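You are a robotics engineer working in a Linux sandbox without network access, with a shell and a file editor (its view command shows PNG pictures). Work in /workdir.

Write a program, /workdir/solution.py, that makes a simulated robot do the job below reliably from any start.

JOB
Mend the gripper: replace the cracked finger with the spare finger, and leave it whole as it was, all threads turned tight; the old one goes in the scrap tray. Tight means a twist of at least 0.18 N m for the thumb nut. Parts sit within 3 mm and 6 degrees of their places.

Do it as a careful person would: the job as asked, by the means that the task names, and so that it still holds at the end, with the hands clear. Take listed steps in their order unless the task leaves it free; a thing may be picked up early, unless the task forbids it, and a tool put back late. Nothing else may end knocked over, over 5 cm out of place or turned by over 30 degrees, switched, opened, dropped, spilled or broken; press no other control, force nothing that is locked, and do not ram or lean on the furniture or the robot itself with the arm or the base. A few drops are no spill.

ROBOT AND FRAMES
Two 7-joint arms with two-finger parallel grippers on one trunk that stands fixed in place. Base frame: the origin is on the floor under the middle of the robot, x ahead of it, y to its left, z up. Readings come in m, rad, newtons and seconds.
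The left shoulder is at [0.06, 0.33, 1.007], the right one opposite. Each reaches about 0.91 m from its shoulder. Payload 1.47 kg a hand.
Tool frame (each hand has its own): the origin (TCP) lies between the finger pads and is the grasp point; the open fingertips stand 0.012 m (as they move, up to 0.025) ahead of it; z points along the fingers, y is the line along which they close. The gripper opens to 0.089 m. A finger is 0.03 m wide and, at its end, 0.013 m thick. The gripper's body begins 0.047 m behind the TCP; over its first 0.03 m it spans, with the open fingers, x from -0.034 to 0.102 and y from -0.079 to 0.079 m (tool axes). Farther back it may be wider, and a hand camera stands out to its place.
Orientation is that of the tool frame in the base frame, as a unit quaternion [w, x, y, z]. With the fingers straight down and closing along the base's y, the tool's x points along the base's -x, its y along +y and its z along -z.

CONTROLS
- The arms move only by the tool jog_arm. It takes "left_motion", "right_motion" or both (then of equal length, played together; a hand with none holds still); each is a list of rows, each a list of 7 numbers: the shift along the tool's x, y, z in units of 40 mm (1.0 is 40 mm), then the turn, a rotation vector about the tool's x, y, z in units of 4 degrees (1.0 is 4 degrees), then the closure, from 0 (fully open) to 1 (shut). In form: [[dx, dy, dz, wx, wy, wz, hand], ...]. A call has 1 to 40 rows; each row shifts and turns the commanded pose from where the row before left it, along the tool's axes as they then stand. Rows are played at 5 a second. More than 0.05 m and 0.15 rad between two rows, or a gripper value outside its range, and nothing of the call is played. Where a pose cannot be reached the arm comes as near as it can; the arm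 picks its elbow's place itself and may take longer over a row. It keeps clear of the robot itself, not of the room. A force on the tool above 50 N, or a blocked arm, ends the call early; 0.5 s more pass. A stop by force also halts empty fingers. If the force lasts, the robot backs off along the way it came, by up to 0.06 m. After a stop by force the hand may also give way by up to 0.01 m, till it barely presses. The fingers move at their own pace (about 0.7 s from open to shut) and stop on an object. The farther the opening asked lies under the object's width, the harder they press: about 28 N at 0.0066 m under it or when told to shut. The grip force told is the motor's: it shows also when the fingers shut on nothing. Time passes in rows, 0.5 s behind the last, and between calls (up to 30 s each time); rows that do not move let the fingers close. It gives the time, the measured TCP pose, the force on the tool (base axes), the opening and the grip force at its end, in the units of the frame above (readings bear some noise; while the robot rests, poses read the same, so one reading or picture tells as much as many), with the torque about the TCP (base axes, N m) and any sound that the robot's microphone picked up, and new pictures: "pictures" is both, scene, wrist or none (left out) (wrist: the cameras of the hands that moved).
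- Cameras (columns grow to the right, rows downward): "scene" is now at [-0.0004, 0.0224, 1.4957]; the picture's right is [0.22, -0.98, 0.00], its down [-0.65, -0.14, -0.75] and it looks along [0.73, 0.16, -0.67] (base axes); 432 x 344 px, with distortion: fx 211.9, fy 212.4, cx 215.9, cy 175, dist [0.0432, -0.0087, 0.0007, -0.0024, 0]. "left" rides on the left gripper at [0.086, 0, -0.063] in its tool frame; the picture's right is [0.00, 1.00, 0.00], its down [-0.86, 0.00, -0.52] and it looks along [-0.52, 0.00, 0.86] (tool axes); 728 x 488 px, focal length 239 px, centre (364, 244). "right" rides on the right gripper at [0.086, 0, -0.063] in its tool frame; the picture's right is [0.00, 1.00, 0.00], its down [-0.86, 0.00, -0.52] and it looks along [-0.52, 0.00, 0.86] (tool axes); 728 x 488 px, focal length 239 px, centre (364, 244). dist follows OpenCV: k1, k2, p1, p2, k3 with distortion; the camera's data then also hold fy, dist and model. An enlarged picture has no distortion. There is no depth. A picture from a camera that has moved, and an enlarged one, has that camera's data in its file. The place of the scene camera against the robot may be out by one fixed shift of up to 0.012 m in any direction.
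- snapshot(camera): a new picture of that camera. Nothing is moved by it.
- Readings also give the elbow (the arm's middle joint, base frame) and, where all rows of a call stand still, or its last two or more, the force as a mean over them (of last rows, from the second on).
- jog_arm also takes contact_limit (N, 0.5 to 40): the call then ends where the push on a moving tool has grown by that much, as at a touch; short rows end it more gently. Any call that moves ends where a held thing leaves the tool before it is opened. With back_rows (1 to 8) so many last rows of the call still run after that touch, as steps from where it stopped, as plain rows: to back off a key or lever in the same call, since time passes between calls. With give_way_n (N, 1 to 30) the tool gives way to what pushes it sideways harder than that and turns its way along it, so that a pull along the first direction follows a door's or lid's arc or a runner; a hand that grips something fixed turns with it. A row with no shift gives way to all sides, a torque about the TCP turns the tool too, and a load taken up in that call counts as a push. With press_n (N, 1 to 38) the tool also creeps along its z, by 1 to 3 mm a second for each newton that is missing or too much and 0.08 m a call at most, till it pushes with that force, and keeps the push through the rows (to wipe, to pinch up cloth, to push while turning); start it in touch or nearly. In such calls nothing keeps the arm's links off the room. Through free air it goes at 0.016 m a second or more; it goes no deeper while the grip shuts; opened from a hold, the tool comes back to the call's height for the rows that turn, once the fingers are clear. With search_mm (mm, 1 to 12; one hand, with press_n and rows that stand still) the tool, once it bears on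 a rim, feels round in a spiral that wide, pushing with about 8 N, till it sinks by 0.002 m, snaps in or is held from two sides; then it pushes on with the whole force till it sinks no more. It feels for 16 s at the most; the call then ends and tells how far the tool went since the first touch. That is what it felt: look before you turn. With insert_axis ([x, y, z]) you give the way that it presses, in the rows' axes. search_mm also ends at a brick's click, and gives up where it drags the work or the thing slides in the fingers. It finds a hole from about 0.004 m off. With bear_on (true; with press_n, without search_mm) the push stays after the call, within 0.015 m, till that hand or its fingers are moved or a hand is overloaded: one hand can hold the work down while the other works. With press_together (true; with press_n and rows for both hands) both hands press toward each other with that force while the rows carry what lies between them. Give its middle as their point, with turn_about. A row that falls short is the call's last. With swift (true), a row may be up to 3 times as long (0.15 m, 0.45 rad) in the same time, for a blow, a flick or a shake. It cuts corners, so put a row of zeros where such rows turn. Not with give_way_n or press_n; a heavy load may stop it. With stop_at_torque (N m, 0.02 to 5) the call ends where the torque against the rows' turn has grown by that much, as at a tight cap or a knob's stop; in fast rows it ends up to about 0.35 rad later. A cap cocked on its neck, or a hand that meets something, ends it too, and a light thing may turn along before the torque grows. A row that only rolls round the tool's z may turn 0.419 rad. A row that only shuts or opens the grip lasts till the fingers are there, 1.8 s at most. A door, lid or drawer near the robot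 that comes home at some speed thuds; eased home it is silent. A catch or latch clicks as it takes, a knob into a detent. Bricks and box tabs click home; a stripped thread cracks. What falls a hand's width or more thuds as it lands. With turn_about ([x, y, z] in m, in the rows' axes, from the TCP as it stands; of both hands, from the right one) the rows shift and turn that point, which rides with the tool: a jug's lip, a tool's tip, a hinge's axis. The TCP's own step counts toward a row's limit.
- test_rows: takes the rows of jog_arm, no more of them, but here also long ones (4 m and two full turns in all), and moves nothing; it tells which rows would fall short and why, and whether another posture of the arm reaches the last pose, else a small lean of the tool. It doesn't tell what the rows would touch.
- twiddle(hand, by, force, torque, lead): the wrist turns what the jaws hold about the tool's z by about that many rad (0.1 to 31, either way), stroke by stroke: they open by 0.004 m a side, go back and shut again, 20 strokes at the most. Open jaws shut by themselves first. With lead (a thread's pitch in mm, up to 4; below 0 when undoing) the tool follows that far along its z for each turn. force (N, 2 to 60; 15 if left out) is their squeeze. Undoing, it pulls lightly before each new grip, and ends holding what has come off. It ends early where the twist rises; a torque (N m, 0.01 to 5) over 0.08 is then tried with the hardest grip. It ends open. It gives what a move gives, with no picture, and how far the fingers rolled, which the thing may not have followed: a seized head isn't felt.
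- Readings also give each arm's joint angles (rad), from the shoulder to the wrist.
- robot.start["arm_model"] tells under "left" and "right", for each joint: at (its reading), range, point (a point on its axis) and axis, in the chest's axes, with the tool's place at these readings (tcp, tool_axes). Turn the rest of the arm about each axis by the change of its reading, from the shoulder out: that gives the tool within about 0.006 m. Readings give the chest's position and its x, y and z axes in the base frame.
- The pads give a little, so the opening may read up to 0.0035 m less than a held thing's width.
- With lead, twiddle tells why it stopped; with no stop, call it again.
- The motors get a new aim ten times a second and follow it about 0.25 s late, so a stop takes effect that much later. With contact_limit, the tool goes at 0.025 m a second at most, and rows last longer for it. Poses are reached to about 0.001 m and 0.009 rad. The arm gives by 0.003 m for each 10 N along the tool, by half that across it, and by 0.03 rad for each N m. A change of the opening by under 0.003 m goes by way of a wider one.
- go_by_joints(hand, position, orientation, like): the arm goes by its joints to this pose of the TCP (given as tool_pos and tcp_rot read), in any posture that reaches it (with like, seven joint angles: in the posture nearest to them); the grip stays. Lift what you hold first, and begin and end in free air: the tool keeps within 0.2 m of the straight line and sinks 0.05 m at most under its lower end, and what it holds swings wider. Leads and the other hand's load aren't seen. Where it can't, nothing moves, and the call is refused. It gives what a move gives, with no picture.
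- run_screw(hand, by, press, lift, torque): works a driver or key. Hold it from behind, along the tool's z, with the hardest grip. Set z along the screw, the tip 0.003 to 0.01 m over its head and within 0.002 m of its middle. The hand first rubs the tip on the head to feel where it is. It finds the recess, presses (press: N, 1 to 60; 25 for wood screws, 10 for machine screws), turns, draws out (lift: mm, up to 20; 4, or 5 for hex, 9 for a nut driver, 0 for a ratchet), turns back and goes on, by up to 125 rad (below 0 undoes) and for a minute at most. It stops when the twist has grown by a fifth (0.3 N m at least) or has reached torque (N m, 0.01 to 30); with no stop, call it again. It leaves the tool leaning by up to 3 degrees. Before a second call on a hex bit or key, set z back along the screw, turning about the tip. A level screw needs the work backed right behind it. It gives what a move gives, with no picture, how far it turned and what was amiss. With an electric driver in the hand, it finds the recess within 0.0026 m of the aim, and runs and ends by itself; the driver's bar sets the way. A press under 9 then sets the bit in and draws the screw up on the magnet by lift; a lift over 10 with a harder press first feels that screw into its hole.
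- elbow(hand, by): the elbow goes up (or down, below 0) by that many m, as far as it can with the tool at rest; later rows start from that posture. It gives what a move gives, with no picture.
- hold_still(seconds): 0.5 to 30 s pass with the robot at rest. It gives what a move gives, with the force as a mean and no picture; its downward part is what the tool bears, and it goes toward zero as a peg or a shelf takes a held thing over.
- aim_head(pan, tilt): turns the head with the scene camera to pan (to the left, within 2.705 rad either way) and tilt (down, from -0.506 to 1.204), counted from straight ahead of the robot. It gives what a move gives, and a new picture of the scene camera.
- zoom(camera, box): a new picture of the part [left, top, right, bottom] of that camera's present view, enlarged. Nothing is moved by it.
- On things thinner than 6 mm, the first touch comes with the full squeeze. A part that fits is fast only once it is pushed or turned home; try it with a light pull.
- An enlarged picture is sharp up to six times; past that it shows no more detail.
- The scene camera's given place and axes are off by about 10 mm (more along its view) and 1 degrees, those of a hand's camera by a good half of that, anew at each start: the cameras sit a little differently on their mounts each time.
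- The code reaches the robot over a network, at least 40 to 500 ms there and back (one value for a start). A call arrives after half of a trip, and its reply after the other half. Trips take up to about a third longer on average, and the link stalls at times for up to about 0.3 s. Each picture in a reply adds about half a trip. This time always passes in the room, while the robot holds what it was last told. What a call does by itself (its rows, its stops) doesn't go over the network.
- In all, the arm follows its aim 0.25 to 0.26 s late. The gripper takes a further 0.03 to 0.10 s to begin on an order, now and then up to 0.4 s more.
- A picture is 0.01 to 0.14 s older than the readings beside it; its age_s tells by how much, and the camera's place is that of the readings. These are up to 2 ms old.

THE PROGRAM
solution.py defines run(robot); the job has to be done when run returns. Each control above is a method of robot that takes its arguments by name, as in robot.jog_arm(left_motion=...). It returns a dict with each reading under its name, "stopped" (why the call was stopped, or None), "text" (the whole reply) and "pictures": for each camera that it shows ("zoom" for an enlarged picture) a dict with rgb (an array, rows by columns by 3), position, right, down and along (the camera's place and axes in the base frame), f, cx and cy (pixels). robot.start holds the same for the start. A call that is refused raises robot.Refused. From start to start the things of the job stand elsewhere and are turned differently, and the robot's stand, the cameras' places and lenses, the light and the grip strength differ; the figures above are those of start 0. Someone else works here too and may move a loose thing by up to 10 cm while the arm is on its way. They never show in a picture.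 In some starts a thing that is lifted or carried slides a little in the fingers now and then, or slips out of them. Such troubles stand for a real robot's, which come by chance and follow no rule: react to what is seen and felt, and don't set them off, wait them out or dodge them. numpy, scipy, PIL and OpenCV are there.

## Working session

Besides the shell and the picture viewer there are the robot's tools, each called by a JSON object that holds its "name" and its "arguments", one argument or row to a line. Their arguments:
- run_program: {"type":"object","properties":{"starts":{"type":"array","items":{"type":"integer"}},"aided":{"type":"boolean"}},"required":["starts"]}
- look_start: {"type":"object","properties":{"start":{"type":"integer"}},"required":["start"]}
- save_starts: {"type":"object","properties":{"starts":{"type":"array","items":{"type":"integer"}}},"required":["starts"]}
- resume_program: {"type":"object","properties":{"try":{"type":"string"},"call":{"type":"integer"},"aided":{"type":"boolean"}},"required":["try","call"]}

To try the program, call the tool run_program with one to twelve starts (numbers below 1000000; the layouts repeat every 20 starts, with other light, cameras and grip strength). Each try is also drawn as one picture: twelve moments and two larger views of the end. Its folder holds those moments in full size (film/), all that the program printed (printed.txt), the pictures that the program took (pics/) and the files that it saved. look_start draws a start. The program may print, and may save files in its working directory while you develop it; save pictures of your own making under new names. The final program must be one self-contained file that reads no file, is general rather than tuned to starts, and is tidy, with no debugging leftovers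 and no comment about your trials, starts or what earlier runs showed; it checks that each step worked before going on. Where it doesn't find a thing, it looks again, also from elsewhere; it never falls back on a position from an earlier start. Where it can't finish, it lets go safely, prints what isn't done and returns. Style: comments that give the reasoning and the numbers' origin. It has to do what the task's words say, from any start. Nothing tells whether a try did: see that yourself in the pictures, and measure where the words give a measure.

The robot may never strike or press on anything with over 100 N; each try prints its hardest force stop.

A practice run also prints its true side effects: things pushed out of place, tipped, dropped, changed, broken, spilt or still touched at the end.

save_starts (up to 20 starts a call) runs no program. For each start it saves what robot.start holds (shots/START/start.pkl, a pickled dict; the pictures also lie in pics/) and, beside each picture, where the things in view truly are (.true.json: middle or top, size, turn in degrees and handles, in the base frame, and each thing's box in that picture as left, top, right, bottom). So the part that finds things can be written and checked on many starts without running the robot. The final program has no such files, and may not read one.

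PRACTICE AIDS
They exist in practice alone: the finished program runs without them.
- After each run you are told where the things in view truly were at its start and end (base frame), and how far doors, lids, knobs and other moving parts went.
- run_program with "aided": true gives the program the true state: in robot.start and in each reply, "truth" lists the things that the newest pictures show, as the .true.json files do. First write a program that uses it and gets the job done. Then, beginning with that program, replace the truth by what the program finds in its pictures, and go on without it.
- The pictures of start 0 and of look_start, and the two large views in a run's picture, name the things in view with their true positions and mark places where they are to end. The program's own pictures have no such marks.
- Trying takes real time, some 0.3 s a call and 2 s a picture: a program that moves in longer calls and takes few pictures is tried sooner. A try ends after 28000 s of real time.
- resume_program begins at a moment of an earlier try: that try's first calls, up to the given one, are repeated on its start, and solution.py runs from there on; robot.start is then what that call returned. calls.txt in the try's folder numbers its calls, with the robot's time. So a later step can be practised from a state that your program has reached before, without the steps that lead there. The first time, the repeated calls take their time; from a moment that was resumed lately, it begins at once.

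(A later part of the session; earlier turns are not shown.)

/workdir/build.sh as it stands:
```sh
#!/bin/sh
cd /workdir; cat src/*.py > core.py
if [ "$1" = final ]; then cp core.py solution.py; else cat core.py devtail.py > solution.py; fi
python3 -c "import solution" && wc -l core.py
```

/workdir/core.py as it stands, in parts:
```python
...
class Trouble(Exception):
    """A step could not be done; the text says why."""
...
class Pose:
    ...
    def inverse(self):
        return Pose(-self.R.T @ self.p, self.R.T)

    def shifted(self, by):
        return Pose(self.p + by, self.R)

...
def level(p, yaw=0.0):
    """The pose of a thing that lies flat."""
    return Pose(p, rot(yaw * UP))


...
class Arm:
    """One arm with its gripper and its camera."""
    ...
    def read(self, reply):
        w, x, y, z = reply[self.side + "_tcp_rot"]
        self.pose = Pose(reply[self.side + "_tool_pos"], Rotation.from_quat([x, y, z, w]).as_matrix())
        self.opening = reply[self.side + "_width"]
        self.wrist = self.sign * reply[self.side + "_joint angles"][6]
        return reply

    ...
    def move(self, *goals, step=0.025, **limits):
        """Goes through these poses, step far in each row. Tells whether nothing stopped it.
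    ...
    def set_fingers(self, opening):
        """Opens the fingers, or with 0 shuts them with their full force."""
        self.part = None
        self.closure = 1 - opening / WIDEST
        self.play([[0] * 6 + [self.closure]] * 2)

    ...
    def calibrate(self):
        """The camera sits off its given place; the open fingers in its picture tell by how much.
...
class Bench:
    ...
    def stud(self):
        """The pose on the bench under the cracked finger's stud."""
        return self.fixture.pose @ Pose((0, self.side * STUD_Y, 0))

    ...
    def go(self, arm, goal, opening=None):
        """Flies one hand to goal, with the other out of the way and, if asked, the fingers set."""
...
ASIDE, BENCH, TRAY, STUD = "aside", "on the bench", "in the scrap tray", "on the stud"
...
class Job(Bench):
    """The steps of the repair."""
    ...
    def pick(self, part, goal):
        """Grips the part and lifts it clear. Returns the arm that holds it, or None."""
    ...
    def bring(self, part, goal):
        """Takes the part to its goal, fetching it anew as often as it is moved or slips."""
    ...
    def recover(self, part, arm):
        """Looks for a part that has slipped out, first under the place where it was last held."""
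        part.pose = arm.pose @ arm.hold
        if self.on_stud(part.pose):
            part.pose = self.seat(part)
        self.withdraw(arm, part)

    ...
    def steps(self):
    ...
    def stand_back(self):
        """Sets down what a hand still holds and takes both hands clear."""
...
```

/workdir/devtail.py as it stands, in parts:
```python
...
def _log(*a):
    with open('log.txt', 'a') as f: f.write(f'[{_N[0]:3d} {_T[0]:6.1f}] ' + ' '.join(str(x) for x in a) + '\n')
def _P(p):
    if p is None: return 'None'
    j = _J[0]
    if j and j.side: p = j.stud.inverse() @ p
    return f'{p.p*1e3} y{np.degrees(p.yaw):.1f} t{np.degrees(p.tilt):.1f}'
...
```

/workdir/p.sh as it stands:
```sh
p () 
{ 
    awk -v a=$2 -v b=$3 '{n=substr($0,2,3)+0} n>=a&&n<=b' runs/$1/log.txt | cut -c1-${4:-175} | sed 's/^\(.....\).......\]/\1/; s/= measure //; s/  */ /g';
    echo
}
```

```bash
cd /workdir && . ./p.sh; p 043_start5010 264 293 200 | sed 's/ q \[[^]]*\]//'; p 043_start5010 332 343 200 | sed 's/ q \[[^]]*\]//'; p 043_start5010 396 410 200 | sed 's/ q \[[^]]*\]//'; cat slips.py
```

```text
[264 586.3] jog r ri=23 [ -41.7 -123.5 59.8] y-5.9 t179.8 F [1 0 0] w 41.4 
[264 586.3] > find thumb nut right
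[267 586.3] right thumb nut 0.00 0.00 s0.53 0.97 [ 51.8 -113.1 -1.1] y0.1 t0.0
[267 586.3] > pick thumb nut on the stud
[267 586.3] = plan_grasp thumb nut on the stud right [ 51.8 -113.1 25.9] y-7.2 t180.0 open 0.042
[268 589.5] jog r ri=6 [ 51.5 -113.7 62.5] y-7.2 t179.7 F [0 0 0] w 41.4 
[268 589.5] > find thumb nut right
[269 589.5] right thumb nut 0.98 [ 51.6 -113.9 0.2] y0.1 t0.1
[270 594.1] jog r ri=19 co=6 [ 52.9 -112.9 26.8] y-7.1 t179.6 F [ 0 -2 1] w 41.4 
[271 595.3] jog r ri=2 [ 52.8 -112.7 26.7] y-7.1 t179.6 F [0 0 1] w 25.6 
[272 597.0] jog r ri=5 co=6 [ 51.6 -114.1 35. ] y-7.1 t179.6 F [ 0 0 -1] w 25.6 
[272 597.0] > place right on the stud
[272 597.0] > deliver right on the stud
[273 597.0] right thumb nut 0.95 [ 51.3 -114.1 9.4] y-7.1 t0.2
[273 597.0] = inspect right True [-0.4 -0. 25.6] pitch 0.6
[274 599.4] jog r ri=10 [ 22. -45.5 105.2] y-3.3 t179.7 F [0 0 0] w 0.3 stopped in row 9 (right hand): the held thing left the tool
[275 600.5] > recover thumb nut right
[276 601.7] jog r ri=2 [ 22.1 -45.9 105.7] y-3.1 t179.8 F [0 0 0] w 4.1 
[277 602.7] jog r ri=1 [ 22.1 -46.2 130. ] y-3.2 t179.6 F [0 0 1] w 4.1 
[278 604.1] jog r ri=2 [ 22. -46.7 129.7] y-3.0 t179.8 F [0 0 0] w 59.7 
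[278 604.1] > find thumb nut right
[282 604.1] right thumb nut 0.14 0.17 s0.68 0.94 [ 40.4 -91.5 0.1] y0.1 t0.0
[282 604.1] > pick thumb nut on the stud
[282 604.1] = plan_grasp thumb nut on the stud right [ 40.4 -91.5 27.1] y-5.2 t180.0 open 0.042
[283 606.9] jog r ri=2 [ 22. -46.7 129.7] y-3.0 t179.8 F [0 0 0] w 41.7 
[284 609.1] jog r ri=8 [ 38.7 -90.8 62. ] y-5.2 t179.9 F [ 0 0 -1] w 41.7 
[284 609.1] > find thumb nut right
[285 609.1] right thumb nut 0.99 [ 41. -91. -0.2] y0.1 t0.0
[286 614.0] jog r ri=20 co=6 [ 42.4 -91.8 25.1] y-5.2 t179.8 F [0 1 0] w 41.7 
[287 615.4] jog r ri=2 [ 41.5 -91.9 25.9] y-5.2 t179.6 F [-1 0 1] w 25.4 
[288 617.0] jog r ri=5 co=6 [ 42.7 -91.1 33.5] y-5.2 t179.6 F [ 1 0 -1] w 25.4 
[288 617.0] > place right on the stud
[288 617.0] > deliver right on the stud
[289 617.0] right thumb nut 0.76 [ 41.4 -90.8 7.9] y-5.2 t0.4
[289 617.0] = inspect right True [-1.3 -0. 25.6] pitch 0.4
[290 619.9] jog r ri=9 [ 2.4 0.2 110.5] y-0.5 t179.5 F [ 1 0 -1] w 0.0 
[290 619.9] > recover thumb nut right
[291 621.1] jog r ri=2 [ 2.6 0.4 111.1] y-0.4 t179.5 F [-2 0 0] w 3.8 
[292 621.9] jog r ri=1 [ 1.6 -0.2 121.7] y-0.4 t179.5 F [-1 0 0] w 3.8 
[293 623.3] jog r ri=2 [ 1.7 -0.2 122. ] y-0.4 t179.5 F [0 0 0] w 59.5 
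[293 623.3] > find thumb nut right

[332 682.2] jog r ri=2 [ 14.4 -126. 65. ] y15.2 t123.5 F [-1 1 0] w 39.2 
[332 682.2] > find thumb nut right
[333 682.2] right thumb nut 0.78 [ 21.6 -124.4 0.5] y15.5 t0.0
[333 682.2] > pick thumb nut on the stud
[333 682.2] = plan_grasp thumb nut on the stud right [ 21.6 -124.4 27.5] y15.4 t180.0 open 0.042
[334 687.0] jog r ri=14 [ 21.4 -123.5 61.3] y15.7 t179.8 F [-1 1 0] w 39.2 
[334 687.0] > find thumb nut right
[335 687.0] right thumb nut 1.00 [ 21.6 -124. 0.3] y15.5 t0.1
[336 691.5] jog r ri=18 co=6 [ 23. -124.2 26.8] y15.3 t179.8 F [1 0 0] w 39.2 
[337 692.7] jog r ri=2 [ 23.1 -124.4 26.9] y15.3 t179.6 F [1 0 0] w 25.2 
[338 694.3] jog r ri=5 co=6 [ 21.4 -123.8 35.4] y15.3 t179.6 F [0 0 0] w 25.2 
[338 694.3] > place right on the stud
[338 694.3] > deliver right on the stud
[339 694.3] right thumb nut 0.87 [ 20.1 -123.9 8.8] y15.3 t0.2
[339 694.3] = inspect right True [-1.5 -0.1 26.5] pitch 0.4
[340 696.9] jog r ri=10 [ 7.6 -40.1 111.9] y5.3 t179.4 F [0 2 0] w 0.0 stopped in row 9 (right hand): the held thing left the tool
[341 698.0] > recover thumb nut right
[342 699.2] jog r ri=2 [ 10.3 -43. 111.2] y5.1 t179.5 F [0 0 0] w 4.1 
[343 700.2] jog r ri=1 [ 11. -44.4 134.1] y5.1 t179.4 F [0 0 0] w 4.1 

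[396 787.5] jog r ri=2 [ -13.2 -126.5 29.2] y16.2 t120.0 F [-1 0 0] w 39.5 
[397 788.5] jog r ri=2 [ -12.6 -125.9 62.3] y16.4 t120.1 F [0 0 0] w 39.5 
[397 788.5] > find thumb nut right
[398 788.5] right thumb nut 0.93 [ -5. -125.1 -0.1] y21.4 t0.0
[398 788.5] > pick thumb nut on the stud
[398 788.5] = plan_grasp thumb nut on the stud right [ -5. -125.1 26.9] y16.0 t180.0 open 0.042
[399 793.4] jog r ri=15 [ -5.9 -125.3 63.8] y16.2 t179.9 F [0 1 0] w 39.4 
[399 793.4] > find thumb nut right
[400 793.4] right thumb nut 1.00 [ -5.8 -124.8 0.1] y21.4 t0.1
[401 798.3] jog r ri=20 co=6 [ -5.2 -123.8 27.8] y16.2 t179.9 F [0 0 0] w 39.8 
[402 799.5] jog r ri=2 [ -5.3 -123.8 27.9] y16.2 t179.9 F [0 1 1] w 25.1 
[403 801.1] jog r ri=5 co=6 [ -5.3 -125.5 35. ] y16.2 t179.9 F [ 1 -1 0] w 25.1 
[403 801.1] > place right on the stud
[403 801.1] > deliver right on the stud
[404 801.1] right thumb nut 0.78 [ -5.4 -125.5 7.5] y16.2 t0.2
[404 801.1] = inspect right True [-0.2 -0.1 27.4] pitch 0.3
[405 804.0] jog r ri=10 [ 1. 0.1 111.8] y-0.4 t179.6 F [0 0 0] w 0.0 
[405 804.0] > recover thumb nut right
[406 805.4] jog r ri=2 [ 1. -0. 112.3] y-0.2 t179.6 F [0 0 0] w 4.0 heard: thud, thud
[407 806.3] jog r ri=1 [ 1.4 2.3 123.3] y-0.2 t179.6 F [0 0 0] w 4.0 
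[408 807.7] jog r ri=2 [ 0.4 0.9 123.3] y-0.2 t179.5 F [0 0 1] w 59.8 
[408 807.7] > find thumb nut right
[410 807.7] right thumb nut s0.02 s0.01 s0.07 s0.07 s0.03 s0.06 s0.01 s0.00 s0.12 s0.09 s0.06 s0.13 s0.12 s0.05 None

import glob,re,sys
for f in sorted(glob.glob('runs/0[23]*/log.txt')):
    L=open(f).read().split('\n')
    if any('DROP' in l for l in L): continue
    for i,l in enumerate(L):
        if '> recover' in l:
            js=[k for k in range(i) if ' jog ' in L[k]]
            def pos(s):
                m=re.search(r'\[\s*(-?[\d.]+)\s+(-?[\d.]+)\s+(-?[\d.]+)\s*\] y',s); return [round(float(x)) for x in m.groups()] if m else None
            g=[k for k in js if re.search(r'(le|ri)=2 \[',L[k]) and not 'stopped' in L[k]][-1]
            t=lambda s: float(s[5:11])
            name=l.split('recover ')[1]
            nxt=[s for s in L[i:] if 'measure' in s and name.rsplit(' ',1)[0] in s and not s.endswith('None')]
            fo=nxt[0] if nxt else ''
            row=re.search(r'(?:le|ri)=(\d+)',L[js[-1]]).group(1); st=re.search(r'row (\d+)',L[js[-1]])
            print(f[5:-8].replace('start',''),name[:7],'grip',pos(L[g]),'n',len([k for k in js if k>g]),'from',pos(L[js[-2]]),'at',pos(L[js[-1]]),'row',st and st.group(1),'/',row,'dt %.1f'%(t(L[js[-1]])-t(L[g])),'found',pos(fo),fo.split('] y')[-1])
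```

```bash
cd /workdir && ls runs/043_start5010 | head -30; sed -n '134,142p' runs/043_start5010/calls.txt | cut -c1-900; sed -i "s#runs/0\[23\]\*#runs/0[234]*#" slips.py; python3 slips.py | cut -c1-200 | tail -45
```

```text
calls.txt
film
film.png
fit001.jpg
fit001.pkl
fit002.jpg
fit002.pkl
fit003.jpg
fit003.pkl
fit004.jpg
fit004.pkl
fit010.jpg
fit010.pkl
fit013.jpg
fit013.pkl
fit016.jpg
fit016.pkl
fit017.jpg
fit017.pkl
fit023.jpg
fit023.pkl
fit024.jpg
fit024.pkl
fit030.jpg
fit030.pkl
fit031.jpg
fit031.pkl
fit037.jpg
fit037.pkl
fit038.jpg
134 359.2 s zoom
135 363.7 s jog_arm
136 365.1 s jog_arm
137 366.8 s jog_arm
138 366.9 s zoom
139 369.4 s jog_arm
140 370.5 s hold_still
141 371.7 s jog_arm
142 372.5 s jog_arm
024_15 thumb n grip [1, -1, 98] n 9 from [0, -102, 59] at [1, -106, 42] row 12 / 19 dt 24.7 found [13, -126, 6] 110.4 t54.2
024_15 thumb n grip [32, -126, 28] n 2 from [33, -127, 38] at [-5, -108, 45] row None / 13 dt 5.7 found [6, -104, 0] 36.7 t0.0
034_116 cracked grip [-29, 0, 80] n 2 from [-29, -2, 111] at [-13, 112, 125] row 9 / 17 dt 7.1 found [3, 41, 11] 16.1 t7.0
034_116 thumb n grip [0, -101, 25] n 2 from [2, -101, 34] at [-1, -31, 113] row 10 / 10 dt 4.7 found [-83, -86, 18] 44.9 t180.0
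034_116 thumb n grip [-74, -87, 32] n 3 from [-74, -123, 43] at [-74, -123, 43] row 1 / 9 dt 9.9 found [-76, -123, 0] 44.9 t0.0
034_117 thumb n grip [-1, 0, 100] n 4 from [-2, 1, 110] at [0, -71, 82] row 8 / 9 dt 9.6 found [39, -277, 13] -45.0 t89.9
034_117 thumb n grip [38, -264, 28] n 2 from [40, -264, 34] at [27, -172, 59] row 7 / 17 dt 4.2 found [36, -248, 1] -0.2 t0.1
035_116 thumb n grip [0, -1, 98] n 2 from [1, 0, 109] at [-2, -70, 84] row 8 / 9 dt 5.0 found [-2, -134, 18] 45.0 t180.0
035_127 spare f grip [-38, -131, 27] n 1 from [-38, -131, 27] at [-38, -130, 41] row None / 5 dt 1.6 found [-30, -160, 0] -67.9 t0.0
036_135 thumb n grip [-1, 1, 98] n 4 from [0, -1, 111] at [-2, -67, 71] row 11 / 13 dt 9.5 found [16, -126, 18] -0.2 t180.0
036_136 spare f grip [-54, -209, 28] n 5 from [-27, -1, 120] at [-29, 2, 119] row 4 / 22 dt 15.4 found [-133, -161, -1] -96.7 t0.3
036_138 thumb n grip [-60, -82, 26] n 2 from [-62, -81, 32] at [-8, -13, 112] row 9 / 9 dt 4.2 found [-88, -66, 18] 0.3 t179.9
037_2042 thumb n grip [0, 0, 100] n 2 from [-1, -2, 111] at [37, -83, 67] row 9 / 11 dt 5.1 found [-21, -41, 21] 148.2 t106.2
038_3005 thumb n grip [-22, -103, 28] n 2 from [-20, -105, 35] at [-10, -46, 109] row 8 / 9 dt 3.9 found [-22, -95, 0] -44.9 t0.1
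038_3005 thumb n grip [-21, -94, 28] n 2 from [-20, -92, 37] at [-8, -43, 107] row 8 / 9 dt 4.0 found [-70, -76, 13] 30.0 t90.1
039_3014 collar  grip [0, 0, 84] n 2 from [0, 0, 110] at [-1, -77, 72] row 8 / 8 dt 5.8 found [-189, -63, 10] 179.3 t89.9
039_3014 cracked grip [-28, 0, 77] n 2 from [-31, 0, 114] at [-11, 113, 124] row 9 / 17 dt 6.8 found [-1, 23, 13] -3.6 t5.8
039_3017 cracked grip [-27, 0, 79] n 2 from [-28, 1, 111] at [-7, 122, 123] row 9 / 17 dt 6.5 found [-3, 26, 8] -25.2 t6.5
043_5003 cracked grip [-67, 0, 80] n 1 from [-67, 0, 80] at [-66, -2, 94] row 9 / 17 dt 2.6 found [1, -1, 51] 0.7 t5.2
043_5008 spare f grip [66, -160, 27] n 2 from [65, -160, 34] at [62, -191, 46] row 14 / 19 dt 6.1 found [34, -151, 0] 148.9 t0.1
043_5010 thumb n grip [0, -123, 27] n 2 from [0, -124, 34] at [0, -35, 112] row 9 / 10 dt 4.3 found [-39, -82, 18] 0.1 t179.9
043_5010 thumb n grip [-42, -126, 28] n 2 from [-42, -126, 36] at [-20, -45, 107] row 9 / 10 dt 4.2 found [-16, -132, 18] 0.1 t180.0
043_5010 thumb n grip [-24, -123, 29] n 2 from [-22, -124, 36] at [-7, -16, 113] row 10 / 10 dt 4.6 found [-24, -82, 13] -49.8 t89.9
043_5010 thumb n grip [53, -113, 27] n 2 from [52, -114, 35] at [22, -46, 105] row 9 / 10 dt 4.1 found [40, -92, 0] 0.1 t0.0
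043_5010 thumb n grip [42, -92, 26] n 2 from [43, -91, 34] at [2, 0, 110] row None / 9 dt 4.5 found [11, -28, 8] 0.1 t0.0
043_5010 thumb n grip [23, -124, 27] n 2 from [21, -124, 35] at [8, -40, 112] row 9 / 10 dt 4.2 found [2, -60, 13] 24.9 t90.1
043_5010 thumb n grip [-5, -124, 28] n 2 from [-5, -126, 35] at [1, 0, 112] row None / 10 dt 4.5 found None 
```

```bash
cd /workdir && for d in runs/043_*; do echo $d; grep -A3 "inspect .* True" $d/log.txt | grep -E "jog . ..=(9|10|11) " | tail -2 | sed 's/ q \[[^]]*\]//' | cut -c1-170; done; cat devtail.py | head -80
```

```text
runs/043_start5000
runs/043_start5001
[116  380.4]   jog l le=9 [ -0.   -1.6 113.7] y0.1 t178.8 F [-1  0  0] w 22.1 
[133  407.3]   jog l le=11 [ -0.1   0.1 115.3] y-0.0 t179.1 F [ 0 -1  0] w 26.0 
runs/043_start5002
[137  381.4]   jog r ri=9 [  0.2  -1.  109.2] y-0.6 t179.9 F [0 0 0] w 23.1 
[154  402.4]   jog r ri=10 [ -1.9  -0.8 112.7] y-0.2 t179.7 F [ 0 -1 -1] w 26.3 
runs/043_start5003
[161  420.8]   jog r ri=9 [  1.3  -0.6 115.7] y-0.4 t179.3 F [1 0 1] w 22.3 
[190  461.4]   jog r ri=9 [ -2.7  -1.1 113.6] y0.3 t179.5 F [0 0 0] w 25.1 
runs/043_start5004
[ 54  243.8]   jog r ri=10 [-57.3 -65.2  57.3] y89.8 t179.8 F [ 0 -1  0] w 25.4 
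[109  344.4]   jog r ri=9 co=6 [ -41.  -173.7   30. ] y-79.8 t176.6 F [0 1 0] w 19.9 
runs/043_start5005
[157  378.8]   jog l le=10 [  0.6   0.2 112. ] y0.3 t179.9 F [ 0  0 -1] w 25.4 
runs/043_start5006
[132  364.3]   jog l le=11 [  0.   -0.6 111.4] y0.5 t179.7 F [ 0  0 -1] w 25.5 
runs/043_start5007
[136  416.9]   jog r ri=10 [ -0.   -1.  113.3] y-0.0 t179.8 F [ 0 -1  0] w 25.7 
runs/043_start5008
[202  477.6]   jog r ri=10 [ -2.8  -0.5 112.3] y-0.4 t179.7 F [-1  1 -1] w 26.0 
[205  480.6]   jog r ri=9 co=6 [ -1.2   0.1 100.5] y0.1 t179.2 F [-1 -1  3] w 25.4 
runs/043_start5009
[130  363.8]   jog r ri=9 [ -2.3  -0.7 113.7] y0.4 t179.8 F [ 0  0 -1] w 22.6 
[147  385.0]   jog r ri=11 [  0.3   0.3 111. ] y-0.3 t179.8 F [-1  0  0] w 26.1 
runs/043_start5010
[376  758.5]   jog r ri=9 co=6 [ -20.4 -129.2   27.3] y15.0 t119.8 F [ 0  0 -1] w 25.6 
[405  804.0]   jog r ri=10 [  1.    0.1 111.8] y-0.4 t179.6 F [0 0 0] w 0.0 
runs/043_start5017
[117  400.6]   jog r ri=9 [ -0.1  -1.  111.7] y0.1 t179.6 F [ 0  0 -2] w 22.6 
[134  427.8]   jog r ri=10 [ -1.5  -0.3 111.9] y-0.0 t179.1 F [0 0 0] w 26.1 


# ======== development logging
import time as _time, traceback as _tb
np.set_printoptions(precision=1, suppress=True, linewidth=220)
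_LOG = []; _N = [0]; _T = [0.0]; _J = [None]; _Z = [0]; _TRUTH = [None]
def _log(*a):
    with open('log.txt', 'a') as f: f.write(f'[{_N[0]:3d} {_T[0]:6.1f}] ' + ' '.join(str(x) for x in a) + '\n')
def _P(p):
    if p is None: return 'None'
    j = _J[0]
    if j and j.side: p = j.stud.inverse() @ p
    return f'{p.p*1e3} y{np.degrees(p.yaw):.1f} t{np.degrees(p.tilt):.1f}'
class _Robot:
    def __init__(s, r):
        s._r = r; s.start = r.start; s.Refused = r.Refused
        if 'left' not in r.start['pictures'] or 'right' not in r.start['pictures']:
            s.start = dict(r.hold_still(seconds=0.5)); s.start['pictures'] = {k: r.snapshot(camera=k)['pictures'][k] for k in ('left', 'right', 'scene')}
    def __getattr__(s, name):
        def call(**kw):
            r = getattr(s._r, name)(**kw); _N[0] += 1; _T[0] = r.get('time_s', _T[0])
            _Z[0] += name == 'zoom'
            if r.get('truth'): _TRUTH[0] = r['truth']
            if name in ('jog_arm', 'twiddle', 'go_by_joints', 'elbow'):
                side = kw.get('hand') or ('left' if 'left_motion' in kw else 'right')
                w, x, y, z = r[side + '_tcp_rot']; P = Pose(r[side + '_tool_pos'], Rotation.from_quat([x, y, z, w]).as_matrix())
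                o = {k: (len(v) if 'motion' in k else v) for k, v in kw.items() if k not in ('pictures', 'hand', 'insert_axis', 'position', 'orientation', 'like')}
                ex = [l for l in r['text'].split('\n') if not l.startswith(('left_', 'right_', 'chest', 'head', 'time', 'stopped', 'left joints', 'right joints'))]
                _log(' ', name[:3], side[0], *[f'{k[:2]}={v:.3g}' for k, v in o.items()], _P(P), 'F', np.round(r[side + '_force']).astype(int),
                     'w', round(r[side + '_width'] * 1e3, 1), 'q', np.array(r[side + '_joint angles']), (r['stopped'] or '').replace('the force on the tool changed by as much as was asked','TOUCH')[:150].split('; the commanded')[0], *ex)
            return r
        return call
def _wrap(cls, name, show=None):
    f = getattr(cls, name)
    def g(s, *a, **k):
        nm = [getattr(x, 'name', getattr(x, 'side', x if isinstance(x, (str, float)) else '')) for x in a]
        if show is None: _log('>', name, *nm)
        r = f(s, *a, **k)
        if show: _log('=', name, *nm, show(s, a, r))
        return r
    setattr(cls, name, g)
for _n in ('pick', 'place', 'deliver', 'bring', 'find', 'recover', 'drag_out', 'unscrew', 'tighten'): _wrap(Job, _n)
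_wrap(Job, 'nut_rise', lambda s, a, r: r and round(r * 1e3, 2))
_wrap(Job, 'plan_grasp', lambda s, a, r: f'{r[0].side} {_P(r[1])} open {r[3]:.3f}' if r else 'None')
_wrap(Arm, 'wiggle_down')
_move = Arm.move
def _m(s, *goals, **k):
    ok = _move(s, *goals, **k); d, a = s.pose.apart(goals[-1])
    if ok and (d > 0.0045 or a > 0.04): _log('= OFF', (s.pose.p - goals[-1].p) * 1e3, round(a, 3))
    return ok
Arm.move = _m
_wrap(Job, 'inspect', lambda s, a, r: f'{r} {a[0].hold.p*1e3} pitch {np.degrees(np.arctan2(a[0].hold.R[0,2],-a[0].hold.R[2,2])):.1f}')
_wrap(Arm, 'calibrate', lambda s, a, r: f'{s.side} {s.calibrated} {s.mount.p*1e3}')
_fit = fit_outline; _SH = []; _K = [0, 0]
import pickle as _pk
def fit_outline(view, outline, pose, doubt):
    p, sh = _fit(view, outline, pose, doubt); _SH.append(f'{sh:.2f}')
    _K[:] = [_N[0], _K[1] + 1 if _K[0] == _N[0] else 0]; tag = f'fit{_N[0]:03d}' + ('', 'b', 'c', 'd', 'e')[min(_K[1], 4)]
    im = view.rgb.clip(0, 255).astype(np.uint8)[..., ::-1].copy(); pts = facing(carried(outline, p), view.camera.p)[:, 0]
    for q, ok in zip(view.project(pts), view.shows(pts)):
        if abs(q).max() < 5000: cv2.circle(im, (int(q[0] * 4 - 2), int(q[1] * 4 - 2)), 5, (0, 255, 0) if ok else (255, 0, 255), -1, shift=2)
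    cv2.putText(im, f'{sh:.2f}', (660, 20), 0, 0.6, (0, 0, 255), 2)
    cv2.imwrite(tag + '.jpg', im, [1, 80])
    _pk.dump(dict(cam=(view.camera.p, view.camera.R), f=view.f, c=view.centre, blockers=[(q.p, q.R, b) for q, b in view.blockers], guess=(pose.p, pose.R),
                  outline=outline.astype(np.float32), z=_Z[0], doubt=doubt), open(tag + '.pkl', 'wb'))
    return p, sh
def _shown(s, a, r):
    t = ' '.join(_SH[-14:]); del _SH[:]; return f'{t} {_P(r)}'
_wrap(Bench, 'measure', _shown)
_wrap(Bench, 'spot_tray', _shown)
_sweep = sweep; _DUMP = True
def sweep(view, thing, *a):
    if _DUMP and not getattr(view, 'dumped', 0):
        view.dumped = 1
        _pk.dump(dict(cam=(view.camera.p, view.camera.R), f=view.f, c=view.centre, blockers=[(q.p, q.R, b) for q, b in view.blockers], name=thing.name, centre=a[1], reach=a[2],
                      png=cv2.imencode('.png', view.rgb.clip(0, 255).astype(np.uint8))[1]), open(f'sweep{_N[0]:03d}.pkl', 'wb'))
    for p, sc in _sweep(view, thing, *a):
        _SH.append(f's{sc:.2f}'); yield p, sc
_init = Job.__init__
def _i(s, r): _init(s, r); _J[0] = s
```

```bash
cd /workdir && sed -n '80,140p' devtail.py; echo ------; cat exp_spots.py; echo -----; cat exp_drop.py | head -50; cat droplib.py | head -40
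```

```text
def _i(s, r): _init(s, r); _J[0] = s
Job.__init__ = _i
_run = run
def run(robot):
    try: _run(_Robot(robot))
    except Exception: _log(_tb.format_exc()); print(_tb.format_exc()[-600:])
    if _J[0] and _J[0].side: _log('stud', _J[0].stud.p * 1e3, np.degrees(_J[0].stud.yaw))
------

# drops at chosen places (stud frame), each followed by the program's own recovery
def _run(robot):
    job = Job(robot)
    for arm in job.arms: arm.calibrate()
    rng = np.random.default_rng(int(abs(job.arms[0].mount.p[0]) * 1e7) + SEED)
    try:
        for name, step in job.steps()[:3]: step()
        if rng.random() < 0.7: job.bring(job.old, TRAY)
    except Trouble as why: _log('FAIL early', why); return
    parts = [job.nut, job.collar, job.spare] + [job.old] * (not job.on_stud(job.old.pose))
    for trial in range(TRIALS):
        if not parts: break
        part = parts[rng.integers(len(parts))]; arm = None
        try:
            for _ in range(4): arm = arm or job.pick(part, BENCH)
            if not arm: raise Trouble('no pick')
            x, y = rng.uniform(-0.02, 0.03), rng.uniform(-0.06, 0.0) if part.round else rng.uniform(-0.06, 0.14)
            if part.round and rng.random() < 0.3: y = rng.uniform(0, 0.03)
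            job.go(arm, level(job.stud((x, y, 0.02)), job.stud.yaw + rng.uniform(-0.5, 0.5)) @ arm.hold.inverse())
            _log('DROP', part.name, _P(arm.pose @ arm.hold)); t0 = _N[0]
            arm.set_fingers(arm.opening + 0.012); arm.set_fingers(0); job.recover(part, arm)
            at = _P(part.pose); job.bring(part, BENCH)
            _log('RESULT ok', part.name, at, t0, _N[0] - t0)
        except Slipped as why:
            _log('RESULT slipped', why); job.recover(part, why.arm)
        except Trouble as why:
            _log('RESULT FAIL', why, _P(part.pose)); parts.remove(part)
            for a in job.arms:
                if a.part: a.set_fingers(0.06)
    job.stand_back()
SEED, TRIALS = 1, 7
-----

# injected drops: the fingers open for a moment at a chance row while a part is carried
_rng = [None]; _drops = {}; _play = Arm.play
def _p(s, rows, **k):
    if _rng[0] is None: _rng[0] = np.random.default_rng(int(abs(s.mount.p[0]) * 1e7) + SEED)
    part = s.part
    if part and len(rows) > 3 and _drops.get(part.name, 0) < 2 and sum(_drops.values()) < 4 and _rng[0].random() < (0.04 if k else 0.3):
        n = int(_rng[0].integers(1, len(rows)))
        if not _play(s, rows[:n], **k): return False
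        _drops[part.name] = _drops.get(part.name, 0) + 1
        _log('DROP', part.name, _P(s.pose @ s.hold))
        s.robot.jog_arm(**{s.side + '_motion': [[0] * 6 + [1 - (s.opening + 0.012) / WIDEST]] * 2}, pictures='none')
        return _play(s, [[0] * 6 + [1.0]] * 3)
    return _play(s, rows, **k)
Arm.play = _p
SEED = 1
from core import *
import pickle,glob
def dload(f):
    D=pickle.load(open(f,'rb')); rgb=cv2.imdecode(D['png'],1)
    v=View(dict(rgb=rgb,f=D['f'],cx=D['c'][0],cy=D['c'][1]),Pose(*D['cam']),[(Pose(p,R),b) for p,R,b in D['blockers']])
    return v,D
```

```bash
cd /workdir && . ./p.sh; p 043_start5010 40 126 150 | sed 's/ q \[[^]]*\]//' | grep -E "jog|pick|inspect|place" | cut -c1-120 | head -90
```

```text
[ 40 221.2] jog r ri=2 [-0.1 0.1 99.4] y0.2 t179.6 F [ 0 -1 -1] w 25.4 
[ 41 222.6] jog r ri=6 co=6 [-0.1 0.1 99.4] y0.3 t179.6 F [0 0 1] w 25.4 stopped in row 4 (right hand): TOU
[ 43 225.3] jog r ri=5 [-0.2 0.3 99.6] y40.5 t179.5 F [0 0 0] w 25.4 
[ 44 227.2] jog r ri=6 co=6 [ -1. 1.5 110.6] y40.3 t179.5 F [0 0 0] w 25.4 
[ 44 227.2] > place right aside
[ 45 227.2] = inspect right True [-0. -0. 25.2] pitch 0.5
[ 46 230.4] jog r ri=10 [ 0.1 -125.4 63.5] y15.7 t179.4 F [0 0 0] w 25.4 
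[ 48 230.4] = inspect right True [ 0. -0.1 25.2] pitch 0.5
[ 49 235.7] jog r ri=20 co=6 [ 0.6 -123.9 26.3] y16.1 t179.5 F [-1 0 2] w 25.4 
[ 50 236.9] jog r ri=2 [ -0.7 -123.4 25.6] y16.1 t179.6 F [0 0 3] w 39.2 
[ 51 237.9] jog r ri=2 [ 0.5 -123.5 59. ] y16.0 t179.7 F [0 0 1] w 39.2 
[ 52 237.9] > pick collar aside
[ 53 240.6] jog r ri=9 [ 1.4 -0.4 109.9] y3.8 t179.7 F [-1 0 0] w 39.2 
[ 56 244.3] jog r ri=13 co=6 [-1.5 -0.4 87.5] y3.2 t179.7 F [ 0 -1 0] w 39.2 
[ 57 245.5] jog r ri=2 [-1.8 -0.4 87.2] y3.2 t179.7 F [0 0 1] w 22.8 
[ 58 248.3] jog r ri=11 co=6 [ -0.6 -0. 107. ] y3.2 t179.7 F [ 0 -1 0] w 22.8 
[ 58 248.3] > place right aside
[ 59 248.3] = inspect right True [ 2.1 0. 26.1] pitch 0.1
[ 60 251.6] jog r ri=10 [-80.6 -84.9 64.6] y-0.9 t179.5 F [0 0 0] w 22.8 
[ 63 251.6] = inspect right True [ 2.1 0. 26.1] pitch 0.1
[ 64 257.4] jog r ri=21 co=6 [-83.1 -82.3 26.5] y-0.4 t179.8 F [ 0 -2 4] w 22.8 
[ 65 259.1] jog r ri=2 [-83.3 -82.3 26.5] y-0.4 t179.6 F [ 0 0 -1] w 36.8 
[ 66 260.1] jog r ri=2 [-86.2 -83.7 60.3] y-0.4 t179.6 F [ 1 -1 0] w 36.8 
[ 67 260.1] > pick cracked finger in the scrap tray
[ 68 265.4] jog r ri=22 [-278.2 -354.4 306.2] y-11.6 t179.3 F [0 1 0] w 36.8 
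[ 70 268.0] jog l le=2 [-276.8 425.3 307.5] y11.7 t179.9 F [0 0 0] w 35.7 
[ 71 274.2] jog l le=28 [-29. 0. 88.6] y0.1 t179.6 F [ 0 -1 0] w 35.7 
[ 74 277.0] jog l le=8 co=6 [-28.9 -1.2 77.2] y-0.4 t179.6 F [0 0 0] w 35.7 
[ 75 278.2] jog l le=2 [-28.9 0.6 78.2] y-0.5 t179.6 F [-1 1 0] w 19.8 
[ 76 281.9] jog l le=15 co=6 [-27.8 0.5 106.7] y-0.4 t179.5 F [ 0 -1 -1] w 19.8 
[ 76 281.9] > place left in the scrap tray
[ 77 281.9] = inspect left True [29.4 -0.1 28.7] pitch -1.5
[ 78 286.0] jog l le=16 [ 8.9 251.8 68.8] y-0.0 t178.6 F [ 0 -1 0] w 19.8 
[ 80 286.0] = inspect left True [29.9 -0. 28.2] pitch -1.7
[ 81 288.7] jog l le=4 [ 14.3 276.2 46.4] y-0.1 t178.0 F [ 0 0 -1] w 19.8 
[ 83 288.7] = inspect left True [29.5 0. 28.5] pitch -1.6
[ 84 292.1] jog l le=8 co=6 [ 16.9 275.2 33.6] y-0.0 t178.4 F [0 0 1] w 19.8 
[ 85 293.3] jog l le=2 [ 16.7 276.2 32.4] y-0.0 t178.4 F [0 1 0] w 33.9 
[ 86 294.3] jog l le=2 [ 14.9 275.6 62.9] y-0.0 t178.4 F [0 1 0] w 33.9 
[ 88 294.3] > pick spare finger on the stud
[ 89 300.1] jog l le=22 [-278.5 425.4 306.8] y11.6 t179.6 F [0 0 0] w 33.9 
[ 91 305.8] jog r ri=20 [ -51.5 -223.3 62.5] y7.1 t179.7 F [1 0 0] w 36.8 
[ 93 310.4] jog r ri=19 co=6 [ -53.1 -224. 28.1] y7.1 t179.4 F [0 0 0] w 36.8 
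[ 94 311.7] jog r ri=2 [ -53. -224. 28.1] y7.1 t179.4 F [0 0 0] w 19.8 
[ 95 313.3] jog r ri=5 co=6 [ -51.4 -224. 35.5] y7.1 t179.4 F [0 0 0] w 19.8 
[ 95 313.3] > place right on the stud
[ 96 313.3] = inspect right True [28.6 0. 27.4] pitch 0.3
[ 97 317.1] jog r ri=15 [-29.3 -2.4 112.5] y-0.0 t179.8 F [0 0 0] w 19.8 
[ 99 317.1] = inspect right True [28. 0. 27.9] pitch 0.5
[100 320.0] jog r ri=21 co=6 [-27.8 0.1 101.9] y-0.0 t179.5 F [-2 -1 -1] w 19.8 stopped in row 9 (right ha
[103 321.1] = inspect right True [28.1 0. 27.9] pitch 0.6
[104 323.4] jog r ri=6 co=6 [-27.3 0.8 113.1] y-0.0 t179.4 F [0 0 0] w 19.8 
[105 323.4] = inspect right True [27.9 0. 27.9] pitch 0.5
[106 328.5] jog r ri=21 co=6 [-28.3 -0.2 75.4] y0.1 t179.3 F [-2 -1 5] w 19.8 
[108 328.5] = inspect right True [28.1 -0. 28. ] pitch 0.6
[109 330.6] jog r ri=2 [-28.3 -0.2 75.4] y0.1 t179.3 F [0 0 0] w 34.0 
[110 331.4] jog r ri=1 [-27.4 -0.6 89.1] y0.1 t179.4 F [0 0 0] w 34.0 
[112 331.4] > pick collar on the stud
[113 332.9] jog r ri=1 [-28.1 -0.3 96.2] y0.1 t179.4 F [ 0 -1 -1] w 34.0 
[114 334.1] jog r ri=2 [-28. -0.3 96.3] y0.1 t179.3 F [ 0 -1 0] w 38.9 
[115 336.4] jog r ri=8 [-83.4 -84.1 60.3] y-0.4 t179.7 F [ 0 1 -1] w 38.9 
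[117 340.8] jog r ri=18 co=6 [-84.1 -83.4 29.8] y-0.7 t179.6 F [0 1 0] w 38.9 
[118 342.2] jog r ri=2 [-84.1 -83.4 29.9] y-0.7 t179.6 F [1 1 0] w 23.1 
[119 343.9] jog r ri=5 co=6 [-81.8 -82.4 36.6] y-0.7 t179.6 F [0 0 0] w 23.1 
[119 343.9] > place right on the stud
[120 343.9] = inspect right True [ 0.8 -0. 28.4] pitch 0.2
[121 346.5] jog r ri=9 [ -2.9 2.2 115.4] y-0.2 t179.7 F [0 0 0] w 23.1 
[123 346.5] = inspect right True [ 0.8 -0. 28.5] pitch 0.2
[124 351.0] jog r ri=16 co=6 [-0.2 -0.5 90. ] y0.3 t179.6 F [1 3 1] w 23.1 stopped in row 16 (right hand): T
```

```bash
cd /workdir && cat > exp_carry.py <<'EOF'

# replay of one carry: is the loss due to the motion?
def _run(robot):
    arm = Arm(robot, "right"); arm.closure = 1.0
    start = arm.pose
    ok = arm.move(start.shifted((0, 0, 0.03)), start.shifted((0, 0.05, 0.078)), start.shifted((0, 0.123, 0.078)), step=STEP)
    arm.read(robot.hold_still(seconds=1.0))
    print("step", STEP, "ok", ok, "at", (arm.pose.p - start.p) * 1e3, "width", arm.opening)
STEP = 0.02
EOF
cat core.py devtail.py exp_carry.py > solution.py
```

```text
(no output)
```

{"name": "resume_program", "arguments": {
  "try": "043_start5010",
  "call": 138
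}}

```text
start 5010: the program ran to its end; ended at 370 s after 6 calls; force stops 0; side effects: gr nut r is still touched; picture: runs/044_start5010/film.png
truly, at the start (base frame, m): orange finger middle [0.621, 0.036, 0.794], turned -90.0 degrees; clamp collar middle [0.657, 0.036, 0.804], turned -90.0 degrees; spare finger middle [0.596, -0.26, 0.746], turned -83.0 degrees; clamp collar middle [0.657, -0.036, 0.804], turned -90.0 degrees; thumb nut middle [0.657, 0.036, 0.817], turned -90.0 degrees; thumb nut middle [0.657, -0.036, 0.817], turned -90.0 degrees; cracked finger middle [0.621, -0.036, 0.794], turned -90.0 degrees; scrap tray top [0.66, 0.24, 0.744], turned 90.0 degrees; scrap tray middle [0.66, 0.24, 0.754], turned -90.0 degrees
truly, at the end (base frame, m): orange finger middle [0.621, 0.036, 0.794], turned -90.0 degrees; clamp collar middle [0.657, 0.036, 0.804], turned -90.0 degrees; spare finger middle [0.62, -0.036, 0.794], turned -90.0 degrees; clamp collar middle [0.575, -0.118, 0.744], turned -93.0 degrees; thumb nut middle [0.657, 0.036, 0.817], turned -90.0 degrees; thumb nut middle [0.661, -0.037, 0.835], turned -84.0 degrees; cracked finger middle [0.667, 0.239, 0.75], turned -90.0 degrees; scrap tray top [0.66, 0.24, 0.744], turned 90.0 degrees; scrap tray middle [0.66, 0.24, 0.754], turned -90.0 degrees; leaflet middle [1.012, -0.138, 0.873], turned -100.0 degrees
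step 0.02 ok True at [ -0.1 121.3  79.4] width 0.0253
```

```bash
cd /workdir && ./build.sh
```

```text
1624 core.py
```

{"name": "run_program", "arguments": {
  "starts": [5010,5010,5010,5010]
}}

```text
start 5010: the program ran to its end; ended at 588 s after 195 calls; force stops 0; side effects: none; picture: runs/045_start5010/film.png
truly, at the start (base frame, m): orange finger middle [0.621, 0.036, 0.794], turned -90.0 degrees; clamp collar middle [0.657, 0.036, 0.804], turned -90.0 degrees; spare finger middle [0.596, -0.26, 0.746], turned -83.0 degrees; clamp collar middle [0.657, -0.036, 0.804], turned -90.0 degrees; thumb nut middle [0.657, 0.036, 0.817], turned -90.0 degrees; thumb nut middle [0.657, -0.036, 0.817], turned -90.0 degrees; cracked finger middle [0.621, -0.036, 0.794], turned -90.0 degrees; scrap tray top [0.66, 0.24, 0.744], turned 90.0 degrees; scrap tray middle [0.66, 0.24, 0.754], turned -90.0 degrees
truly, at the end (base frame, m): orange finger middle [0.621, 0.036, 0.794], turned -90.0 degrees; spare finger middle [0.621, -0.036, 0.794], turned -90.0 degrees; clamp collar middle [0.657, -0.035, 0.804], turned -94.0 degrees; thumb nut middle [0.657, 0.036, 0.817], turned -90.0 degrees; thumb nut middle [0.657, -0.036, 0.817], turned -108.0 degrees; cracked finger middle [0.665, 0.242, 0.75], turned -90.0 degrees; scrap tray top [0.66, 0.24, 0.744], turned 90.0 degrees; scrap tray middle [0.66, 0.24, 0.754], turned -90.0 degrees
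Searching, as the spare finger slipped out.
The gripper is mended.
```

```bash
cd /workdir && python3 summ.py runs/043_start500* runs/043_start5017 runs/045_* | cut -c1-420; cat t33.py | head -40
```

```text
043_start5000 173 tw-14 tw-14 OFF@27 [-4.7 -1.3 -0.6] 0.0 tw-7. T@41(z100) P:colL OFF@56 [0.2 3.6 2.9] 0.009 P:craL P:spaL P:colL P:thuL P:thuL T@137(z103) tw14. tw14. tw8.0! tw0.3! | gri0.90 spa0.77 thu0.79 col0.81 cra0.86 tray0.44
043_start5001 173 tw-14 tw-14 tw-6. T@41(z99) T@44(z100) none@51:spa P:colL none@66:thu P:craL SLID@82[0.4 0.  0.3]-4 P:spaR P:colL SLID@118[0.7 0.  1.6]-0 P:thuL tw14. tw14. tw8.0! tw0.0! | gri0.92 spa0.83 thu0.88 col0.84 cra0.86 tray0.44
043_start5002 196 OFF@17 [-4.2 2.9 -2.2] 0.006 tw-14 tw-14 tw-8. none@47:spa P:colR none@62:thu P:craL P:spaR none@99:col P:spaR SLID@113[-0.3 -0.1  0.7]-4 T@117(z85) WIGGLE@120  P:colR P:thuR tw14. tw14. tw7.8! tw0.0! | gri0.87 spa0.71 thu0.80 col0.96 cra0.85 tray0.40
043_start5003 232 tw-14 tw-14 tw-7. OFF@34 [-1. -1. -4.4] 0.006 T@41(z98) P:colR none@62:thu P:craL  RECOVER@101 P:craL P:craR P:spaR OFF@136 [-0. -3.7 3.1] 0.003 T@142(z83) WIGGLE@145  P:colR T@164(z102) T@170(z102) P:thuR T@193(z102) tw14. tw14. tw7.8! tw0.3! | gri0.90 spa0.76 thu0.72 col0.88 cra0.21 tray0.30
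043_start5004 198 tw-14 tw-14 tw-5. T@43(z99) T@46(z99) T@49(z98) none@56:spa P:colR P:craL SLID@90[-0.2  0.2  3. ]2 P:spaR SLID@108[-0.3  0.1  0. ]4 P:spaR T@122(z83) WIGGLE@125  P:colR P:thuR tw14. tw14. tw7.8! tw0.0! | gri0.92 spa0.64 thu0.79 col0.86 cra0.89 tray0.55
043_start5005 198 none@12:spa tw-14 tw-14 tw-6. T@43(z101) T@46(z101) T@49(z99) P:colL P:craL P:spaL T@103(z102) T@109(z77) P:colL T@128(z104) T@137(z102) P:thuL tw14. tw14. tw7.8! tw0.0! | gri0.90 spa0.69 thu0.79 col0.94 cra0.87 tray0.42
043_start5006 173 tw-14 tw-14 tw-7. T@41(z98) P:colL none@62:thu none@64:spa P:craL P:spaL P:colL T@111(z102) T@117(z89) SLID@120[-1.7  0.   1.3]5 P:thuL T@135(z103) tw14. tw14. tw8.0! tw0.0! | gri0.90 spa0.87 thu0.79 col0.85 cra0.82 tray0.53
043_start5007 178 tw-14 tw-14 tw-8. T@40(z99) none@47:spa P:colR P:craL P:spaR T@99(z82) WIGGLE@102  P:colR P:thuR tw14. tw14. tw7.8! tw0.3! | gri0.89 spa0.64 thu0.88 col0.83 cra0.86 tray0.45
043_start5008 244 none@12:spa none@14:spa tw-14 tw-14 tw-6. T@47(z101) T@50(z101) T@53(z100) P:colR P:craL P:spaR  RECOVER@108 P:spaR none@126:thu none@129:col P:spaR T@144(z83) WIGGLE@147  P:colR P:colR T@170(z101) T@176(z101) T@182(z103) P:thuR tw14. tw14. tw7.8! tw0.0! | gri0.88 spa0.68 thu0.69 col0.79 cra0.73 tray0.43
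043_start5009 189 tw-14 tw-14 tw-6. T@41(z100) T@44(z99) P:colR P:craL P:spaR none@101:col P:spaR P:colR P:thuR tw14. tw14. tw8.0! tw0.0! | gri0.90 spa0.82 thu0.89 col0.79 cra0.81 tray0.43
043_start5017 176 none@12:spa tw-14 tw-14 tw-7. T@45(z99) none@52:spa P:colR P:craL P:spaR P:colR P:thuR tw14. tw14. tw7.8! tw0.0! | gri0.89 spa0.76 thu0.92 col0.86 cra0.76 tray0.44
045_start5010 195 tw-14 tw-14 tw-8. P:colR P:craL P:spaR  RECOVER@97 P:spaR T@115(z75) P:colR T@134(z89) P:thuR P:thuR tw14. tw14. tw7.8! tw0.0! | gri0.91 spa0.66 thu0.86 col0.90 cra0.87 tray0.30
# offline: which plans exist for a finger lying between the carriers
import pickle, sys, time
from core import *
class R:
    start = pickle.load(open('shots/10/start.pkl','rb'))
j = Job(R())
j.side=-1; j.whole.pose = level(np.array([0.657,0,0.74]),0); j.fixture = fixture(sides=(1,)); j.fixture.pose=j.whole.pose
j.tray.pose = level(np.array([0.66,0.24,0.74]),0)
for x,y,z,yaw,t in ((-3,26,7.5,-25,6),(-14,25,7,-26,5.5),(-29,25,0,-27,0),(-40,25,0,-27,0),(-55,25,0,-27,0),(-1,23,7.5,-3.6,6),(-20,19,7.5,-4,5),(-30,17,0,-3,0),(3,41,7.5,16,7),(-10,41,7.5,16,7),(-25,41,0,16,0),(0,45,7.5,-8,6),(-25,50,0,-8,0),(-45,50,0,-8,0),(-60,50,0,-8,0)):
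    j.old.pose = j.stud @ Pose(np.array([x,y,z])/1e3, rot(np.radians(yaw)*UP)@rot((0,-np.radians(t),0)))
    t0=time.time(); g = j.plan_grasp(j.old, TRAY); inv=j.stud.inverse()
    terrain = j.terrain(but=j.old)
    d,c = cheapest(j.drags(j.old, terrain), lambda drag: terrain.crowding(np.vstack([drag[1](hand_body(0)) + far * drag[2] for far in (0, 0.5, 1)])))
    print((x,y,z,yaw), 'grasp', g and (np.round(1e3*inv(g[1].p)), round(np.degrees(g[1].yaw)), round(g[1].slant,2), g[3]), 'drag', d and (np.round(1e3*inv(d[1].p)), round(np.degrees(d[1].yaw)), np.round(d[2]*1e3), round(c,1)), round(time.time()-t0,1))
```

```bash
cd /workdir && cat > exp_between.py <<'EOF'

# drops of the old finger between the carriers, each followed by the program's own recovery
def _run(robot):
    job = Job(robot)
    for arm in job.arms: arm.calibrate()
    rng = np.random.default_rng(int(abs(job.arms[0].mount.p[0]) * 1e7) + SEED)
    try:
        for name, step in job.steps()[:3]: step()
    except Trouble as why: _log('FAIL early', why); return
    part = job.old
    for trial in range(TRIALS):
        arm = None
        try:
            for _ in range(4): arm = arm or job.pick(part, TRAY)
            if not arm: raise Trouble('no pick')
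            x, y = rng.uniform(-0.012, 0.012), rng.uniform(0.022, 0.055)
            yaw = job.stud.yaw + rng.uniform(-0.2, 0.2)
            job.go(arm, level(job.stud((x, y, 0.085)), yaw) @ arm.hold.inverse())
            _log('DROP', part.name, _P(arm.pose @ arm.hold)); t0 = _N[0]
            arm.set_fingers(arm.opening + 0.012); arm.set_fingers(0); job.recover(part, arm)
            at = _P(part.pose); job.bring(part, TRAY)
            _log('RESULT ok', part.name, at, t0, _N[0] - t0); print('ok', at, _N[0] - t0)
        except Slipped as why:
            _log('RESULT slipped', why); job.recover(part, why.arm)
        except Trouble as why:
            _log('RESULT FAIL', why, _P(part.pose)); print('FAIL', why, _P(part.pose)); break
    job.stand_back()
SEED, TRIALS = 1, 4
EOF
cat core.py devtail.py exp_between.py > solution.py
```

```text
(no output)
```

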